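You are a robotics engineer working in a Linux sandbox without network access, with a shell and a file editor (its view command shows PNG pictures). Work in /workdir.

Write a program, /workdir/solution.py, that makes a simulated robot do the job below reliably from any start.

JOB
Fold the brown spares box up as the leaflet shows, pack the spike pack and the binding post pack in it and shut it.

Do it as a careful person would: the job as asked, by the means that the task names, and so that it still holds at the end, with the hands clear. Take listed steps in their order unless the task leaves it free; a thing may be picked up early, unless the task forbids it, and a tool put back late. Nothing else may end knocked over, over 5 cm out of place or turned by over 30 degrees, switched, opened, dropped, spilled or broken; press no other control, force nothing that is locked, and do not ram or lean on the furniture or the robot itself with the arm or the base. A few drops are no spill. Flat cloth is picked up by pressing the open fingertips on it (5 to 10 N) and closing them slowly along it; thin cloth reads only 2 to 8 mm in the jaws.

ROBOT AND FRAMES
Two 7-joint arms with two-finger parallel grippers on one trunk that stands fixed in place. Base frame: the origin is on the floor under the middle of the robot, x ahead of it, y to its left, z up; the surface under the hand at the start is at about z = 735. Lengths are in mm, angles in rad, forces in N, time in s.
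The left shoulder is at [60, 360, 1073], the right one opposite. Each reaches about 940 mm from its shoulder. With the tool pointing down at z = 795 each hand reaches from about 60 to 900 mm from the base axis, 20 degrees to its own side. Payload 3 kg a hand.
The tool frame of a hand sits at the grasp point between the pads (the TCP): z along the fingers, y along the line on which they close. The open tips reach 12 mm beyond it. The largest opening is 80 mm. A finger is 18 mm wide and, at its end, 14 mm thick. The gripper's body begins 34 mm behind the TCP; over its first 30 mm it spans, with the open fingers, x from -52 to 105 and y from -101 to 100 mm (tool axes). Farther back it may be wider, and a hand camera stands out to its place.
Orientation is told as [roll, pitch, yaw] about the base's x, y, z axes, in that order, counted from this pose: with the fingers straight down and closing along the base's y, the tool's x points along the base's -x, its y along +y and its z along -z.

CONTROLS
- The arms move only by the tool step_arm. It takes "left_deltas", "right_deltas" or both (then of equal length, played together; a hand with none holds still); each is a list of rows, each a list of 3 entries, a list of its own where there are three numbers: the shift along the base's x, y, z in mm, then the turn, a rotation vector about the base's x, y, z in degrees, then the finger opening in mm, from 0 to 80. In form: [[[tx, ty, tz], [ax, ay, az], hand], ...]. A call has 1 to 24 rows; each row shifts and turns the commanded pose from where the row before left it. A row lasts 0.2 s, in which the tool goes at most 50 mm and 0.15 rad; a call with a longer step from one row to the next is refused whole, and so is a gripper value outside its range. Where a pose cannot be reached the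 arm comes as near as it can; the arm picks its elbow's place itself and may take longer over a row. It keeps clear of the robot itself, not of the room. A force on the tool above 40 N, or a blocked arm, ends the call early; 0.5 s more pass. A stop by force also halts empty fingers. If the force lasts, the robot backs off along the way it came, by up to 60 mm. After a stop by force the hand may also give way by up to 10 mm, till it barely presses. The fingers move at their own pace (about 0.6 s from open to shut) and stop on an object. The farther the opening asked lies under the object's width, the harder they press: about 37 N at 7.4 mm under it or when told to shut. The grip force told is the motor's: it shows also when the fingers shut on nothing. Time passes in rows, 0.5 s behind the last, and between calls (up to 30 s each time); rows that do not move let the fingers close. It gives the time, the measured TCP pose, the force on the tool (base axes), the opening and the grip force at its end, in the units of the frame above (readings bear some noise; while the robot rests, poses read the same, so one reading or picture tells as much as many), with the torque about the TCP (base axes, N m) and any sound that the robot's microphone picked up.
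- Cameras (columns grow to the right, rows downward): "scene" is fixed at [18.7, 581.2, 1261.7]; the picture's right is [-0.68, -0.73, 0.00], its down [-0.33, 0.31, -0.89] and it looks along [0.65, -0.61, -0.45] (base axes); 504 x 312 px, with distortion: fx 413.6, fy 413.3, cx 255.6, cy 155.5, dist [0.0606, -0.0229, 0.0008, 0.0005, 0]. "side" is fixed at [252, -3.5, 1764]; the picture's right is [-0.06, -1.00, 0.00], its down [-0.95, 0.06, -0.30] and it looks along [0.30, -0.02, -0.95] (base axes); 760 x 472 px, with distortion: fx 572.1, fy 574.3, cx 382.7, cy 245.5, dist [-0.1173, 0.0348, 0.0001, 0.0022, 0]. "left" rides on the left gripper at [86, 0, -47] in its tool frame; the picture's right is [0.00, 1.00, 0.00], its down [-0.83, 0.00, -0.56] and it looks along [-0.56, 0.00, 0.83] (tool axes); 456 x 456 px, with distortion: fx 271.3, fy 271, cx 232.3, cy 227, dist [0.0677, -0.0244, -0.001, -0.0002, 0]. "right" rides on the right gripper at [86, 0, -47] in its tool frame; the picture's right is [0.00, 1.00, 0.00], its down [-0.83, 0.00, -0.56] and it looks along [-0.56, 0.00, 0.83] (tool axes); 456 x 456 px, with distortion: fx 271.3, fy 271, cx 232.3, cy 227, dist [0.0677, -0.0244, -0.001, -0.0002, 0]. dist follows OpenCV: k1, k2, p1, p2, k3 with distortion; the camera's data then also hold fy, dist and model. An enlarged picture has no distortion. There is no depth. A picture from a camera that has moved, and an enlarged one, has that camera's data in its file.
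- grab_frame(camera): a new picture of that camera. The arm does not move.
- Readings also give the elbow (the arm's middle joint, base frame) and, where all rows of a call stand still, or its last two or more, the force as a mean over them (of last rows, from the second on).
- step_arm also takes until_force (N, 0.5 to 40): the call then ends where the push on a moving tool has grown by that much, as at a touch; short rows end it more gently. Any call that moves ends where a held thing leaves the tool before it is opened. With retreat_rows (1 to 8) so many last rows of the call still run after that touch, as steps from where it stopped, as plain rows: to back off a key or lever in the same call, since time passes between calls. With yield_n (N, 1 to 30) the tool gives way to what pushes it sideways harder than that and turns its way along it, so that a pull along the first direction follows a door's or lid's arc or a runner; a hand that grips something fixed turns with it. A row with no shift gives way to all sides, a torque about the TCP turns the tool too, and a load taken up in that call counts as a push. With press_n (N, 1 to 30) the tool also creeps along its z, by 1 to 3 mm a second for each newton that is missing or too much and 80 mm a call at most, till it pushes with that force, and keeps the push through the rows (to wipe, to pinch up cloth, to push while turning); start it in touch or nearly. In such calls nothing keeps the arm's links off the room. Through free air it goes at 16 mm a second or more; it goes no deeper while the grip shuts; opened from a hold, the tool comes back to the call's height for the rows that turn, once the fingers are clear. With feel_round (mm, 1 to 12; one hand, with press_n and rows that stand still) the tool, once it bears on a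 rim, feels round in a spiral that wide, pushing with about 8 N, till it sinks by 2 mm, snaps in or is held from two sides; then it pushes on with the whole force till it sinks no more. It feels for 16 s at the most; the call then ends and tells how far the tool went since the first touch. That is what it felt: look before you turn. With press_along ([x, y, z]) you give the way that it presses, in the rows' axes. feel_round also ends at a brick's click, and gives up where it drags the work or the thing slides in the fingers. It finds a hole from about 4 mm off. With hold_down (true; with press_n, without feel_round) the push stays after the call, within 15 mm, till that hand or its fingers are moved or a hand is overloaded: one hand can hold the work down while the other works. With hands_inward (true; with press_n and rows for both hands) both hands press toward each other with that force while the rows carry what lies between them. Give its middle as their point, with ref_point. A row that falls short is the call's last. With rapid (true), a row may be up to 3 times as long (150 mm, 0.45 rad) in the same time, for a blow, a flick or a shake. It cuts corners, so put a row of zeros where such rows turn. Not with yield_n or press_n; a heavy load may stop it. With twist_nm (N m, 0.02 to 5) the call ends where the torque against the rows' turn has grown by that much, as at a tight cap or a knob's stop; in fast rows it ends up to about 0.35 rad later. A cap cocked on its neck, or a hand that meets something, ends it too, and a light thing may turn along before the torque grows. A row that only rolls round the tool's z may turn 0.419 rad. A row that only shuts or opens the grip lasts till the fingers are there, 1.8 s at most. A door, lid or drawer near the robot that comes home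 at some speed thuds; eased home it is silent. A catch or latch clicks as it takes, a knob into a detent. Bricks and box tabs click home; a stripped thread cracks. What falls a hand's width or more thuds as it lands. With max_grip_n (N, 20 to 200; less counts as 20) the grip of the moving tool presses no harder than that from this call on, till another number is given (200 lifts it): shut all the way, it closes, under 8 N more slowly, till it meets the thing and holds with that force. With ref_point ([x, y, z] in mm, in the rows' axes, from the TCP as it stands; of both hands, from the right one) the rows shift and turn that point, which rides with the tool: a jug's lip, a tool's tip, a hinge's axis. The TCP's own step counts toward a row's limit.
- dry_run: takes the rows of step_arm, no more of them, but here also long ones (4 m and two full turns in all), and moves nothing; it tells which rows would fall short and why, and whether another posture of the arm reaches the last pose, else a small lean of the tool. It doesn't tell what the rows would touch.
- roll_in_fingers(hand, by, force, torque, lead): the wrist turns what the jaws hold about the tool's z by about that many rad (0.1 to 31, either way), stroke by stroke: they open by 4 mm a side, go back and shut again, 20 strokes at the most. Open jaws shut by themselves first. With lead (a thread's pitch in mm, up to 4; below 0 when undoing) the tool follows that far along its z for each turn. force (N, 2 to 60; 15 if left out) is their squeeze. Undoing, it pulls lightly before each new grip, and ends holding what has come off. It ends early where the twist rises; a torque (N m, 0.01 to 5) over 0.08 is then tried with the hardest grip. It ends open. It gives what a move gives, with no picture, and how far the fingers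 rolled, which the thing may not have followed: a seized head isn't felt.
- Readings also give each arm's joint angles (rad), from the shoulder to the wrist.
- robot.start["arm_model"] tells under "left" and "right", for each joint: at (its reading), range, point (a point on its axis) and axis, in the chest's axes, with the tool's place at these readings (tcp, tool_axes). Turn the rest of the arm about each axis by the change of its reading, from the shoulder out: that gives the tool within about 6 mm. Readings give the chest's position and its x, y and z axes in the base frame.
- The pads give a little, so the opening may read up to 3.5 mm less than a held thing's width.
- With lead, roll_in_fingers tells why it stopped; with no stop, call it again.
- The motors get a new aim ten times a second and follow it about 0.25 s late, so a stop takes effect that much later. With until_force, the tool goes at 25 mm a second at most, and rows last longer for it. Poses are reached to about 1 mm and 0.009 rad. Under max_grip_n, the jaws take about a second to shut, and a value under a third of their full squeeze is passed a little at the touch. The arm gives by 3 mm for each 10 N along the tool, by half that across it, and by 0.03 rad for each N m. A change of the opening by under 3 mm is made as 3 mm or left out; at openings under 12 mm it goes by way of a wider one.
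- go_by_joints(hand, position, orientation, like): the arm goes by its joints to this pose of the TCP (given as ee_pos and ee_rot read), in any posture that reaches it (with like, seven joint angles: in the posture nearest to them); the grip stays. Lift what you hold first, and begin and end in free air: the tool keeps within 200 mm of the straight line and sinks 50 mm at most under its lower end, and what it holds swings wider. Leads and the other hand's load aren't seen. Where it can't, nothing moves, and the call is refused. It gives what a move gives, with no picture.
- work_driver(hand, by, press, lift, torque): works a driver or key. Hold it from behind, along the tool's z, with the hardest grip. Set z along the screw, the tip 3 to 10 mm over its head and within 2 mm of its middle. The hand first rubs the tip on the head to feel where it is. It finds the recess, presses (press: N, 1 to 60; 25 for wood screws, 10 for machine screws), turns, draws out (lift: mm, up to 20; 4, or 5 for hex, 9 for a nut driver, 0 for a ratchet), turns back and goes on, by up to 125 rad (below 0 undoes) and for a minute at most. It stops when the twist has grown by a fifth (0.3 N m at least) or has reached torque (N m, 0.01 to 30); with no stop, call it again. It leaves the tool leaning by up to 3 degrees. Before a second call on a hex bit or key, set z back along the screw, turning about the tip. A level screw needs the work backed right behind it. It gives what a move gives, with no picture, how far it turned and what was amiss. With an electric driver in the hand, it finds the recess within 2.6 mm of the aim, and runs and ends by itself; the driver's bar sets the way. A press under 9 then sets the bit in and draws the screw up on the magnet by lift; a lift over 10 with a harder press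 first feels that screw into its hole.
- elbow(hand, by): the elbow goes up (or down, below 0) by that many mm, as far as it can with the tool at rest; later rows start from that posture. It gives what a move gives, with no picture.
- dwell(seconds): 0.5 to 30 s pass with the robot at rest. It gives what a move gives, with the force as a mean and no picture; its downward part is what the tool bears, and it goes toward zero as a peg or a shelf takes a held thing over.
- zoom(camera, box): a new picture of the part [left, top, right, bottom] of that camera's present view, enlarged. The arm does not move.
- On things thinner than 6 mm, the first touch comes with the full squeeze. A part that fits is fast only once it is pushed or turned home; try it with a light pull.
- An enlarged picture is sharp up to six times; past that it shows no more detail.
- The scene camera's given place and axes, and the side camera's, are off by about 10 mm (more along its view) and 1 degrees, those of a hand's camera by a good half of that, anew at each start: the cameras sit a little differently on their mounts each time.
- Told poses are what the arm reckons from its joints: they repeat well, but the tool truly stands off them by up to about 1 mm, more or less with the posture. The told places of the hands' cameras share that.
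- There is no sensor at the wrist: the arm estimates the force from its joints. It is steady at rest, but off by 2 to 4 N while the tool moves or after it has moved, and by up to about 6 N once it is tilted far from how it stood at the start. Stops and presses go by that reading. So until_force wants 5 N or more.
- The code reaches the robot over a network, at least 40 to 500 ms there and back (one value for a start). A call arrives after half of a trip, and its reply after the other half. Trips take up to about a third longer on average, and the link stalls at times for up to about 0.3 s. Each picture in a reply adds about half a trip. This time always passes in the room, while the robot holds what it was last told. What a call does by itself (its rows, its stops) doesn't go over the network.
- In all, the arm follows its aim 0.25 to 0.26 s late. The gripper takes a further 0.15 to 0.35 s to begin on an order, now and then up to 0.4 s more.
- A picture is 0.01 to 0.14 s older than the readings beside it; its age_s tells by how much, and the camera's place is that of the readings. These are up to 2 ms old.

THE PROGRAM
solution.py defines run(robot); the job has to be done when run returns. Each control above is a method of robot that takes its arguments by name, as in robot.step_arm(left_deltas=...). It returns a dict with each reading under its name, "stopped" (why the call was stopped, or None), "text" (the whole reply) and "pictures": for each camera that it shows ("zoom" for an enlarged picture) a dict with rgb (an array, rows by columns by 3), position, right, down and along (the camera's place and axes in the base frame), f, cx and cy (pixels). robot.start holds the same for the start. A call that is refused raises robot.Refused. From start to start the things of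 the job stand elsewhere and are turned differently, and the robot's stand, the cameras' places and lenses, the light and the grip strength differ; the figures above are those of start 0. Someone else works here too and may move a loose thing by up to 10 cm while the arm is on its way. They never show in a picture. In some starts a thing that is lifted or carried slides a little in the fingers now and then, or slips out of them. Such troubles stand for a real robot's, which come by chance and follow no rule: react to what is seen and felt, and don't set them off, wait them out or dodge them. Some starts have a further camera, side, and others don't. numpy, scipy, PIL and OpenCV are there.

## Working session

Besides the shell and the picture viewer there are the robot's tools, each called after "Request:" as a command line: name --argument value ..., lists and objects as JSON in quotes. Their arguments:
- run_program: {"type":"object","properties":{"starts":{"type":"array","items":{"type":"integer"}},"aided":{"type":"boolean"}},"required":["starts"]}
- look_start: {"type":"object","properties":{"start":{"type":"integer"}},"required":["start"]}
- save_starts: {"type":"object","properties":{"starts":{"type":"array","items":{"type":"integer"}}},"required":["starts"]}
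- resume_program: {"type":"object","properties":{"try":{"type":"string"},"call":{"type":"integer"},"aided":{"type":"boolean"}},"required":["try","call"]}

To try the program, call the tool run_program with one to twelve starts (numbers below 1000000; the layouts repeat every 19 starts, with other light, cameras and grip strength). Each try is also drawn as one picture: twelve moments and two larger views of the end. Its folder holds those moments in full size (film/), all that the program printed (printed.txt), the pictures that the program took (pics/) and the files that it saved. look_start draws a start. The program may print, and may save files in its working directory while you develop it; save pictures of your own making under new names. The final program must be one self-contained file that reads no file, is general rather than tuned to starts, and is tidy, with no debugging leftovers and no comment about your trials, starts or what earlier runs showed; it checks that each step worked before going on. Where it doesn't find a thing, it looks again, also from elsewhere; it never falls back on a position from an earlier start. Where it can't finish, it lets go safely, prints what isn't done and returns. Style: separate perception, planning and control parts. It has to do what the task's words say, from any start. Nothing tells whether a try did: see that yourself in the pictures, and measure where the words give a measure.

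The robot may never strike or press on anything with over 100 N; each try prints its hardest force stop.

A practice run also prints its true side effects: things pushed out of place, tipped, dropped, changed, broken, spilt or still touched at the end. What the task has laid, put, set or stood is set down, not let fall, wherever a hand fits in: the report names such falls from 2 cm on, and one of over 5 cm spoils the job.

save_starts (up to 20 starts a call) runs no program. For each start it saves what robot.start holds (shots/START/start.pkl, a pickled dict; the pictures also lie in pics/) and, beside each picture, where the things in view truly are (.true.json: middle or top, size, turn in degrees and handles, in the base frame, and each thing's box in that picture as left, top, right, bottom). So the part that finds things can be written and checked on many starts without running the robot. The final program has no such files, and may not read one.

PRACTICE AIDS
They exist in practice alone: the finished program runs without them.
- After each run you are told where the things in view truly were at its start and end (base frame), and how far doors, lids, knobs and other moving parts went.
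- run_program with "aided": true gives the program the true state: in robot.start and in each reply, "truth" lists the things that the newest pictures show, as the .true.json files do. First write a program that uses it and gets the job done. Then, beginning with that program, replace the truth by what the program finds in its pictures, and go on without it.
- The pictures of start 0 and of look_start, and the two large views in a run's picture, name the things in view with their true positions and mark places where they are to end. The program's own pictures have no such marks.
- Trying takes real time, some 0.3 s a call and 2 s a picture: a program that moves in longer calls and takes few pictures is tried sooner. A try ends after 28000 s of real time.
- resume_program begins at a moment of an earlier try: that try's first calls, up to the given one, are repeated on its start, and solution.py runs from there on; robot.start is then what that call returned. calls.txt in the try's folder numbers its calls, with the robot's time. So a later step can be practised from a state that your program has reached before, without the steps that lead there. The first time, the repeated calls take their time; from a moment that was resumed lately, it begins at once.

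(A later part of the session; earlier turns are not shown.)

```bash
cd /workdir && ls && wc -l src/*.py && cat build.py
```

```text
__pycache__
build.py
core.py
core_old.py
ctx.py
e.py
ed.py
el.py
fb.py
fb2.py
fp.py
fw.py
ik.py
jp.py
kin.py
lay.py
lg.py
lib.py
lib_aided.py
mk.sh
mont.py
off.py
pics
runs
s7.py
sh.py
shots
sm.py
solution.py
src
src_077
src_080_oldorder
src_081
src_083
src_087
src_088
start0
surv.py
tones.py
tp.py
v
wg.py
  206 src/a_model.py
  307 src/b_see.py
  468 src/c_plan.py
  200 src/d_ctl.py
  658 src/e_job.py
  101 src/z_dev.py
 1940 total
"""python3 build.py final | dev [last] | resume RUN STEP [last]"""
import sys,pickle,zlib,base64,glob
parts=['a_model','b_see','c_plan','d_ctl','e_job']
s=''.join(open(f'/workdir/src/{p}.py').read().rstrip('\n')+'\n\n\n' for p in parts).rstrip('\n')+'\n'
open('/workdir/core.py','w').write(s)
mode=sys.argv[1]
if mode!='final':
    res=None; a=sys.argv[2:]
    if mode=='resume':
        d=glob.glob(f'/workdir/runs/{a[0]}*')[0]; i,n,st=pickle.load(open(f'{d}/state{a[1]}.pkl','rb')); a=a[2:]
        res=(i,n,base64.b64encode(zlib.compress(pickle.dumps(st))).decode()); print('try',d.split('/')[-1],'call',n)
    s+=open('/workdir/src/z_dev.py').read()+f'\nLAST={int(a[0]) if a else 99}\nRESUME={res!r}\n'
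    import os
    if os.path.exists('/workdir/src/zz_extra.py'): s+=open('/workdir/src/zz_extra.py').read()
open('/workdir/solution.py','w').write(s); compile(s,'solution.py','exec')
```

```bash
cd /workdir && python3 build.py final && cat src/a_model.py src/b_see.py
```

```text
"""Fold the brown spares box up, pack the spike pack and the binding post pack in it, and shut it.

Parts: geometry, the model of the box, perception (hand cameras), planning (poses and paths),
control (rows for the arms) and the job (steps, each checked by a look or by feel).

Box frame: origin in the middle of the box's floor, on the bench; Y toward the front wall, Z up.
Lengths are in mm, angles in degrees, forces in N.
"""
import itertools
import math
import re
from collections import namedtuple
from contextlib import suppress
from functools import partial

import cv2
import numpy as np
from scipy.optimize import least_squares
from scipy.spatial.transform import Rotation

# ======================================================================== geometry

HANDS = ('left', 'right')
BENCH_Z = 735.0
SHOULDER = {'left': (60.0, 360.0), 'right': (60.0, -360.0)}
DOWN = np.diag([-1.0, 1.0, -1.0])
UP = np.array([0.0, 0.0, 1.0])
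TIP = 12.0
FINGER_HALF_WIDTH = 9.0


def vec(*values):
    return np.array(values, float)


def sin(degrees):
    return math.sin(math.radians(degrees))


def cos(degrees):
    return math.cos(math.radians(degrees))


def wrap(degrees, period=360.0):
    return (degrees + period / 2) % period - period / 2


def rot(axis, degrees):
    axis = np.eye(3)['xyz'.index(axis)] if isinstance(axis, str) else np.asarray(axis, float)
    return cv2.Rodrigues(axis / np.linalg.norm(axis) * math.radians(degrees))[0]


Pose = namedtuple('Pose', 'position axes grip', defaults=(None, None, None))


class Place(namedtuple('Place', 'x y yaw')):
    """Where a thing lies on the bench."""

    @property
    def axes(self):
        return rot('z', self.yaw)

    @property
    def origin(self):
        return vec(self.x, self.y, BENCH_Z)

    def to_base(self, points):
        return np.asarray(points, float) @ self.axes.T + self.origin

    def from_base(self, points):
        return (np.asarray(points, float) - self.origin) @ self.axes

    def carry(self, pose):
        """A tool pose that is given in this frame, in the base frame."""
        return Pose(None if pose.position is None else self.to_base(pose.position),
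                    None if pose.axes is None else self.axes @ pose.axes, pose.grip)

    def toward(self, other, share):
        return Place(*(vec(*self) + share * (vec(*other) - vec(*self))))


BASE = Place(0.0, 0.0, 0.0)


def rectangle(x0, x1, y0, y1):
    return [(x0, y0), (x1, y0), (x1, y1), (x0, y1)]


def cuboid(xs, ys, zs):
    return np.array(list(itertools.product(xs, ys, zs)), float)


# ======================================================================== the box and the packs

CARD = 3.0
SIDE_X, FRONT_Y, BACK_Y, EAR_Y, WING_X = 91.5, 86.7, -86.0, 83.0, 87.0
WALL, WALL_TOP, INNER_WALL, LID, FLAP, WING = 51.3, 7.0, 48.3, 163.0, 43.0, 43.6
LID_Y = -137.0
FLAP_Y = LID_Y - LID
PACK_SIZE = {'spike pack': (70.0, 44.0, 22.0), 'binding post pack': (78.0, 48.0, 22.0)}

Panel = namedtuple('Panel', 'parent hinge outward outlines')


def side_name(sx):
    return 'far side' if sx > 0 else 'near side'


def ear_name(sx, sy):
    return ('far' if sx > 0 else 'near') + (' front ear' if sy > 0 else ' back ear')


def wing_name(sx):
    return 'far wing' if sx > 0 else 'near wing'


def make_panels():
    """The flat blank: convex outlines, each panel hinged on one that is listed before it.

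    The floor is hinged on the bench, so that the tray can be tipped onto its back wall."""
    top_y = FRONT_Y + WALL
    inner_y = top_y + WALL_TOP
    end_y = inner_y + INNER_WALL
    panels = {
        'floor': Panel('bench', (0, BACK_Y), (0, 1), [rectangle(-SIDE_X, SIDE_X, BACK_Y, FRONT_Y)]),
        'front wall': Panel('floor', (0, FRONT_Y), (0, 1), [rectangle(-93, 93, FRONT_Y, top_y)]),
        'wall top': Panel('front wall', (0, top_y), (0, 1), [rectangle(-89, 89, top_y, inner_y)]),
        'inner wall': Panel('wall top', (0, inner_y), (0, 1), [rectangle(-86, 86, inner_y, end_y),
                                                               rectangle(34, 67, end_y, end_y + 3),
                                                               rectangle(-67, -34, end_y, end_y + 3)]),
        'back wall': Panel('floor', (0, BACK_Y), (0, -1), [rectangle(-92, 92, LID_Y, BACK_Y)]),
        'lid': Panel('back wall', (0, LID_Y), (0, -1), [rectangle(-88, 88, FLAP_Y, LID_Y)]),
        'flap': Panel('lid', (0, FLAP_Y), (0, -1),
                      [[(-82.5, FLAP_Y), (82.5, FLAP_Y), (70.5, FLAP_Y - FLAP), (-70.5, FLAP_Y - FLAP)]]),
    }
    ear = [(95, EAR_Y), (140.5, EAR_Y), (140.5, 122), (131.5, 143), (95, 143)]
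    wing = [(WING_X, -145), (97, -147), (105, -152), (114, -163), (123, -177), (WING_X + WING, -192),
            (WING_X + WING, -279), (WING_X, -295)]
    for sx in (1, -1):
        panels[side_name(sx)] = Panel('floor', (sx * SIDE_X, 0), (sx, 0),
                                      [rectangle(sx * SIDE_X, sx * (SIDE_X + WALL), -84, 84)])
        panels[wing_name(sx)] = Panel('lid', (sx * WING_X, 0), (sx, 0), [[(sx * x, y) for x, y in wing]])
        for sy in (1, -1):
            panels[ear_name(sx, sy)] = Panel(side_name(sx), (0, sy * EAR_Y), (0, sy),
                                             [[(sx * x, sy * y) for x, y in ear]])
    return panels


PANELS = make_panels()


def panel_frames(folds):
    """For each panel the turn and shift that take it from the flat blank to these crease angles."""
    frames = {}
    for name, panel in PANELS.items():
        turn = rot((panel.outward[1], -panel.outward[0], 0), folds[name])
        hinge = vec(*panel.hinge, CARD / 2)
        axes, shift = frames.get(panel.parent, (np.eye(3), np.zeros(3)))
        frames[name] = (axes @ turn, axes @ (hinge - turn @ hinge) + shift)
    return frames


def panel_solids(place, folds):
    """The corners of each convex piece of card, in the base frame."""
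    for name, (axes, shift) in panel_frames(folds).items():
        for outline in PANELS[name].outlines:
            corners = vec(*[(x, y, z) for x, y in outline for z in (0, CARD)])
            yield place.to_base(corners @ axes.T + shift)


def make_rim_samples(spacing=4.0):
    """Points on both rims of every panel: panel number, point, direction of the rim, the two faces' normals."""
    rows = []
    for number, panel in enumerate(PANELS.values()):
        for outline in panel.outlines:
            corners = vec(*[(x, y, 0) for x, y in outline])
            for a, b in zip(corners, np.roll(corners, -1, axis=0)):
                length = np.linalg.norm(b - a)
                along = (b - a) / length
                cut = np.cross(along, UP)
                cut *= np.sign(cut @ (a - corners.mean(axis=0)))
                for s, face in itertools.product(np.arange(3.0, length - 2.9, spacing), (0, 1)):
                    rows.append((number, a + s * along + face * CARD * UP, along, cut, (2 * face - 1) * UP))
    return [np.array(column) for column in zip(*rows)]


RIM_PANEL, RIM_POINT, RIM_ALONG, RIM_CUT, RIM_FACE = make_rim_samples()


def rim_frames(place, folds, which):
    """The turn and shift, into the base frame, of the rim samples with these numbers."""
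    frames = panel_frames(folds)
    axes = place.axes @ np.array([frames[name][0] for name in PANELS])
    shifts = place.to_base([frames[name][1] for name in PANELS])
    return axes[RIM_PANEL[which]], shifts[RIM_PANEL[which]]


def turned(axes, vectors):
    return np.einsum('nij,nj->ni', axes, vectors)


def rim_points(place, folds, which):
    axes, shifts = rim_frames(place, folds, which)
    return turned(axes, RIM_POINT[which]) + shifts


# ======================================================================== perception

MAP_CELL = 4.0
MAP_X = np.arange(200.0, 1000.0, MAP_CELL)
MAP_Y = np.arange(-720.0, 620.0, MAP_CELL)


def hand_solids(opening, with_camera):
    """Boxes that cover a hand and its wrist, in the tool frame."""
    half = opening / 2
    solids = [cuboid((-33, 33), (-103, 103), (-115, -33)), cuboid((-54, -24), (-22, 22), (-80, -41)),
              cuboid((-62, 62), (-62, 62), (-330, -115))]
    for sign in (1, -1):
        solids += [cuboid((-12, 12), (sign * (half - 2), sign * (half + 18)), (-8, TIP + 2)),
                   cuboid((-13, 13), (sign * (half - 2), sign * (half + 30)), (-35, -8))]
    return solids + ([cuboid((30, 108), (-24, 24), (-115, -31))] if with_camera else [])


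class Camera:
    """What is learned about a hand camera: the error of its mount, the colour of grey in it and how warm card looks."""

    def __init__(self):
        self.mount = np.zeros(6)
        self.cast = None
        self.card_tone = 0.55

    def learn_cast(self, views):
        """The bench is the least warm of the large plain areas."""
        tones = np.vstack([view.tones[view.clear & (view.rgb[..., 1] > 50)] for view in views])
        plain = tones[np.abs(tones[:, 1]) < 0.3]
        self.cast = np.percentile(plain, 8, axis=0)
        for _ in range(3):
            self.cast = np.median(plain[np.abs(plain[:, 1] - self.cast[1]) < 0.06], axis=0)

    def learn_colours(self, views, box_solids):
        self.learn_cast(views)
        tones = np.concatenate([view.tones[view.clear & view.draw(box_solids), 1] for view in views])
        if len(tones):
            self.card_tone = float(np.clip(np.median(tones) - self.cast[1], 0.4, 0.65))
        for view in views:
            view.classify()


class View:
    """One picture of a hand camera, freed of distortion and split into colours."""

    def __init__(self, camera, picture, robot_solids):
        self.camera = camera
        self.focal = vec(picture['f'], picture.get('fy', picture['f']))
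        self.centre = vec(picture['cx'], picture['cy'])
        self.told_position = np.asarray(picture['position'], float)
        self.told_axes = np.column_stack([picture['right'], picture['down'], picture['along']])
        self.shape = picture['rgb'].shape[:2]
        matrix = vec((self.focal[0], 0, self.centre[0]), (0, self.focal[1], self.centre[1]), (0, 0, 1))
        maps = cv2.initUndistortRectifyMap(matrix, np.asarray(picture.get('dist', np.zeros(5)), float), None,
                                           matrix, self.shape[::-1], cv2.CV_32FC1)
        self.rgb = cv2.remap(picture['rgb'].astype(np.float32), *maps, cv2.INTER_LINEAR)
        logs = np.log(cv2.GaussianBlur(self.rgb, (0, 0), 0.7) + 4)
        self.tones = logs[..., :1] - logs[..., 1:]
        inside = (maps[0] > 1) & (maps[0] < self.shape[1] - 2) & (maps[1] > 1) & (maps[1] < self.shape[0] - 2)
        self.clear = inside & ~self.draw(robot_solids)
        if camera.cast is None:
            camera.learn_cast([self])
        self.classify()

    def classify(self):
        redness, tone = np.moveaxis(self.tones - self.camera.cast, 2, 0)
        self.warmth = self.rgb[..., 0] - self.rgb[..., 2] * math.exp(self.camera.cast[1])
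        self.card = (tone > 0.71 * self.camera.card_tone) & (redness < np.minimum(0.6 * tone + 0.1, 1.0))
        self.bench = (np.abs(tone) < 0.15) & (np.abs(redness) < 0.1) & self.clear
        self.pack = {'binding post pack': (redness > np.clip(0.7 * tone, 0.45, 1.1)) & self.clear,
                     'spike pack': (redness < -0.3) & (tone < 0.3 + redness / 2) & self.clear}

    def pose(self, mount=None):
        mount = self.camera.mount if mount is None else mount
        return (self.told_position + self.told_axes @ mount[:3],
                self.told_axes @ cv2.Rodrigues(np.radians(mount[3:]))[0])

    def local(self, points, mount=None):
        position, axes = self.pose(mount)
        return (points - position) @ axes

    def pixels(self, local):
        return self.centre + self.focal * local[..., :2] / np.maximum(local[..., 2:], 1.0)

    def project(self, points, mount=None):
        return self.pixels(self.local(points, mount))

    def on_level(self, pixels, z):
        """Where the rays through these pixels meet a level plane."""
        position, axes = self.pose()
        rays = np.column_stack([(pixels - self.centre) / self.focal, np.ones(len(pixels))]) @ axes.T
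        return position + rays * ((z - position[2]) / np.minimum(rays[:, 2:], -1e-3))

    def draw(self, solids, near=8.0):
        """The pixels that these convex solids cover."""
        mask = np.zeros(self.shape, np.uint8)
        for solid in solids:
            local = self.local(solid)
            front, behind = local[local[:, 2] > near], local[local[:, 2] <= near]
            if len(front) == 0:
                continue
            cuts = [a + (b - a) * (near - a[2]) / (b[2] - a[2]) for a in front for b in behind]
            pixels = self.pixels(np.vstack([front] + cuts))
            cv2.fillConvexPoly(mask, cv2.convexHull(np.round(pixels * 16).astype(np.int32)), 1, shift=4)
        return mask > 0

    @staticmethod
    def sample(image, pixels):
        pixels = pixels.astype(np.float32)
        return cv2.remap(image.astype(np.float32), pixels[..., 0], pixels[..., 1], cv2.INTER_LINEAR)

    def from_above(self, mask):
        """A mask laid onto the map of the bench; rows go along x."""
        cells = np.stack(np.meshgrid(MAP_X, MAP_Y, [BENCH_Z], indexing='ij'), axis=-1)[:, :, 0]
        local = self.local(cells)
        return (self.sample(mask, self.pixels(local)) > 0.5) & (local[..., 2] > 20)


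Matches = namedtuple('Matches', 'view which normal pixel expected')


def match_outline(view, place, folds, reach):
    """Find the edge of the card near each point of the outline that the model shows in this view."""
    which = np.arange(len(RIM_POINT))
    axes, shifts = rim_frames(place, folds, which)
    points = turned(axes, RIM_POINT) + shifts
    sight = view.pose()[0] - points
    cut, face = turned(axes, RIM_CUT), turned(axes, RIM_FACE)
    local = view.local(points)
    pixel = view.pixels(local)
    tangent = view.project(points + turned(axes, RIM_ALONG)) - pixel
    length = np.linalg.norm(tangent, axis=1) + 1e-9
    normal = np.column_stack([tangent[:, 1], -tangent[:, 0]]) / length[:, None]
    normal *= np.sign(np.sum(normal * (view.project(points + cut + face) - pixel), axis=1))[:, None]
    on_outline = (np.sum(sight * cut, axis=1) > 0) != (np.sum(sight * face, axis=1) > 0)
    keep = on_outline & (local[:, 2] > 30) & (length > 0.25) & np.all((pixel > 4) & (pixel < view.shape[0] - 5), axis=1)
    which, pixel, normal = which[keep], pixel[keep], normal[keep]
    if len(which) == 0:
        return Matches(view, which, normal, pixel, 0)

    def profile(image, steps):
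        return view.sample(image, pixel[:, None] + normal[:, None] * np.asarray(steps, float)[:, None])

    covered = view.draw(panel_solids(place, folds))
    keep = ((profile(covered, (2, 3, 4, 5)).max(axis=1) < 0.5) & (profile(covered, (-3, -2)).min(axis=1) > 0.5)
            & (profile(view.clear, (-4, 0, 4)).min(axis=1) > 0.9))
    steps = np.arange(-reach - 3, reach + 4)
    card, warmth, clear = (profile(image, steps) for image in (view.card, view.warmth, view.clear))
    at = np.arange(3, len(steps) - 3)
    is_edge = ((card[:, at - 2] > 0.5) & (card[:, at - 3] > 0.5) & (card[:, at + 2] < 0.5) & (card[:, at + 3] < 0.5)
               & (clear[:, at + 3] > 0.9))
    drop = np.where(is_edge, warmth[:, at - 1] - warmth[:, at + 1], 0) / (1 + (steps[at] / (1.5 * reach)) ** 2)
    best = at[drop.argmax(axis=1)]
    window = np.take_along_axis(warmth, best[:, None] + np.arange(-3, 4), axis=1)
    inner, outer = window[:, :2].mean(axis=1), window[:, -2:].mean(axis=1)
    share = np.clip((window[:, 2:5] - outer[:, None]) / np.maximum(inner - outer, 1)[:, None], -0.1, 1.1)
    offset = steps[best] + share.sum(axis=1) - 1.5
    found = keep & (drop.max(axis=1) > 0) & (inner - outer > 6)
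    return Matches(view, which[found], normal[found], (pixel + normal * offset[:, None])[found], int(keep.sum()))


class BoxEstimate:
    """The place of the box and the angles of its creases, kept up to date from pictures."""

    def __init__(self):
        self.place = None
        self.folds = dict.fromkeys(PANELS, 0.0)
        self.doubt = dict.fromkeys(PANELS, 0.0)

    def solids(self):
        return list(panel_solids(self.place, self.folds))

    def expect(self, name, angle, doubt=3.0):
        self.folds[name], self.doubt[name] = angle, doubt

    def trust(self, doubt):
        """The creases folded so far have been measured and will stay much as they are."""
        self.doubt = {name: min(old, doubt) for name, old in self.doubt.items()}

    def fit(self, views, reaches=(14, 7, 4, 3), cameras=()):
        """Fit the place, the folded creases and the mounts of these cameras to the outline; tell the share that fits."""
        loose = [name for name in PANELS if self.doubt[name] > 0]
        prior = vec(*self.place, *[self.folds[name] for name in loose], *[0] * 6 * len(cameras))
        spread = vec(30, 30, 10, *[self.doubt[name] for name in loose], *(6, 6, 8, 0.8, 0.8, 0.8) * len(cameras))
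        state = np.concatenate([prior[:3 + len(loose)]] + [camera.mount for camera in cameras])

        def unpack(x):
            mounts = dict(zip(cameras, x[3 + len(loose):].reshape(-1, 6)))
            return Place(*x[:3]), {**self.folds, **dict(zip(loose, x[3:]))}, mounts

        def misses(x):
            place, folds, mounts = unpack(x)
            return np.concatenate([np.sum(m.normal * (m.view.project(rim_points(place, folds, m.which),
                                                                     mounts.get(m.view.camera)) - m.pixel), axis=1)
                                   for m in matches])

        for reach in reaches:
            matches = [match_outline(view, *unpack(state)[:2], reach) for view in views]
            if sum(len(m.which) for m in matches) < 25:
                return 0.0
            for scale in (reach / 2, reach / 4, reach / 6):
                miss = misses(state)
                slopes = np.column_stack([(misses(state + 0.01 * e) - miss) / 0.01 for e in np.eye(len(state))])
                weighted = slopes.T / (1 + (miss / scale) ** 2)
                state = state - np.linalg.solve(weighted @ slopes + np.diag(spread ** -2.0),
                                                weighted @ miss + (state - prior) / spread ** 2)
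            for camera, mount in unpack(state)[2].items():
                camera.mount = mount
        self.place, self.folds, _ = unpack(state)
        return float(np.sum(np.abs(misses(state)) < 1.2) / max(sum(m.expected for m in matches), 60))

    def search(self, views, yaws):
        """Set the place to where the model's outline best covers the card seen anywhere on the bench."""
        card = np.any([view.from_above(view.card & view.clear) for view in views], axis=0)
        other = np.any([view.from_above(~view.card & view.clear) for view in views], axis=0)
        seen = np.where(other, -1, card).astype(np.float32)
        eye = np.mean([view.pose()[0] for view in views], axis=0)
        here = self.place or Place(eye[0], eye[1], 0)
        half, best = 105, -np.inf
        for yaw in yaws:
            shape = np.zeros((2 * half + 1,) * 2, np.uint8)
            for solid in panel_solids(here._replace(yaw=yaw), self.folds):
                shadow = eye + (solid - eye) * (eye[2] - BENCH_Z) / np.maximum(eye[2] - solid[:, 2:], 30)
                cells = (shadow - here.origin)[:, 1::-1] / MAP_CELL + half
                cv2.fillConvexPoly(shape, cv2.convexHull(np.round(cells).astype(np.int32)), 1)
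            pattern = 2.0 * shape - cv2.dilate(shape, np.ones((13, 13), np.uint8))
            score = cv2.filter2D(seen, -1, pattern.astype(np.float32), borderType=cv2.BORDER_CONSTANT)
            if score.max() > best:
                best = score.max()
                i, j = np.unravel_index(score.argmax(), score.shape)
                self.place = Place(MAP_X[i], MAP_Y[j], yaw)

    def mismatch(self, views, folds):
        """How many pixels disagree with the model at these crease angles."""
        solids = list(panel_solids(self.place, {**self.folds, **folds}))
        return sum(np.count_nonzero((view.draw(solids) != view.card) & view.clear) for view in views)

    def choose(self, views, options):
        """Take that set of crease angles which explains the pictures best."""
        self.folds.update(min(options, key=lambda folds: self.mismatch(views, folds)))


Sighting = namedtuple('Sighting', 'place miss')


def patches(mask, gaps):
    """The pixels of each sizeable patch of a mask, with gaps of each of these widths bridged in turn."""
    found = {}
    for gap in gaps:
        count, labels = cv2.connectedComponents(cv2.dilate(mask, np.ones((int(gap) | 1,) * 2, np.uint8)))
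        for label in range(1, count):
            pixels = np.argwhere((labels == label) & (mask > 0))[:, ::-1].astype(float)
            found[(len(pixels), *pixels[0])] = pixels
    return [pixels for pixels in found.values() if len(pixels) >= 80]


def find_pack(view, name, floor=0.0):
    """Where a pack lies flat, this high over the bench, and by how many mm its outline misses; None if not seen."""
    length, width, height = PACK_SIZE[name]
    corners = cuboid((-length / 2, length / 2), (-width / 2, width / 2), (floor, floor + height))
    directions = vec(*[(cos(a), sin(a)) for a in range(0, 360, 10)]).T
    mask = cv2.morphologyEx(view.pack[name].astype(np.uint8), cv2.MORPH_OPEN, np.ones((2, 2), np.uint8), anchor=(0, 0))
    mask &= view.pack[name]
    label_widths = vec(14, 21, 30) * view.focal[0] / (view.pose()[0][2] - BENCH_Z - height)
    found = []
    for pixels in patches(mask, label_widths):
        reach = (pixels @ directions).max(axis=0)
        x, y, _ = view.on_level(pixels.mean(axis=0, keepdims=True), BENCH_Z + floor + height)[0]

        def misses(place):
            return (view.project(Place(*place).to_base(corners)) @ directions).max(axis=0) - reach

        fit = min((least_squares(misses, (x, y, yaw), loss='soft_l1') for yaw in (0, 45, 90, 135)),
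                  key=lambda result: result.cost)
        place = Place(*fit.x[:2], wrap(fit.x[2], 180))
        miss = np.mean(np.abs(fit.fun)) * math.dist(view.pose()[0], place.origin) / view.focal[0]
        covered = view.draw([place.to_base(corners)])
        if miss < 7.5 and np.mean(mask[covered]) > 0.35 and np.mean(view.clear[covered]) > 0.97:
            found.append(Sighting(place, float(miss)))
    return min(found, key=lambda item: item.miss, default=None)


class Bench:
    """The front edge of the bench, and the things on it that are neither the box nor a pack."""

    def __init__(self, views, box_solids):
        bare = np.any([view.from_above(view.bench) for view in views], axis=0)
        seen = np.any([view.from_above(view.clear & ~view.card) for view in views], axis=0)
        middle = np.abs(MAP_Y) < 400
        share = bare[:, middle].sum(axis=1) / np.maximum(seen[:, middle].sum(axis=1), 30)
        span = 12
        rises = [share[i:i + span].mean() - share[max(i - span, 0):i].mean() for i in range(1, len(share) - span)]
        self.edge = float(MAP_X[1 + int(np.argmax(rises))] - MAP_CELL / 2)
        covered = np.zeros_like(bare)
        for view in views:
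            known = view.draw(box_solids) | np.any(list(view.pack.values()), axis=0)
            known = cv2.dilate(known.astype(np.uint8), np.ones((21, 21), np.uint8)) > 0
            covered |= view.from_above(view.clear & ~view.bench & ~known)
        things = covered & ~bare & (MAP_X > self.edge + 20)[:, None]
        things = cv2.morphologyEx(things.astype(np.uint8), cv2.MORPH_OPEN, np.ones((4, 4), np.uint8))
        self.distance = cv2.distanceTransform(1 - things, cv2.DIST_L2, 5) * MAP_CELL

    def room(self, points):
        """How far each of these points is from the nearest thing."""
        cells = np.round((points - (MAP_X[0], MAP_Y[0])) / MAP_CELL).astype(int)
        return self.distance[tuple(np.clip(cells, 0, np.array(self.distance.shape) - 1).T)]
```

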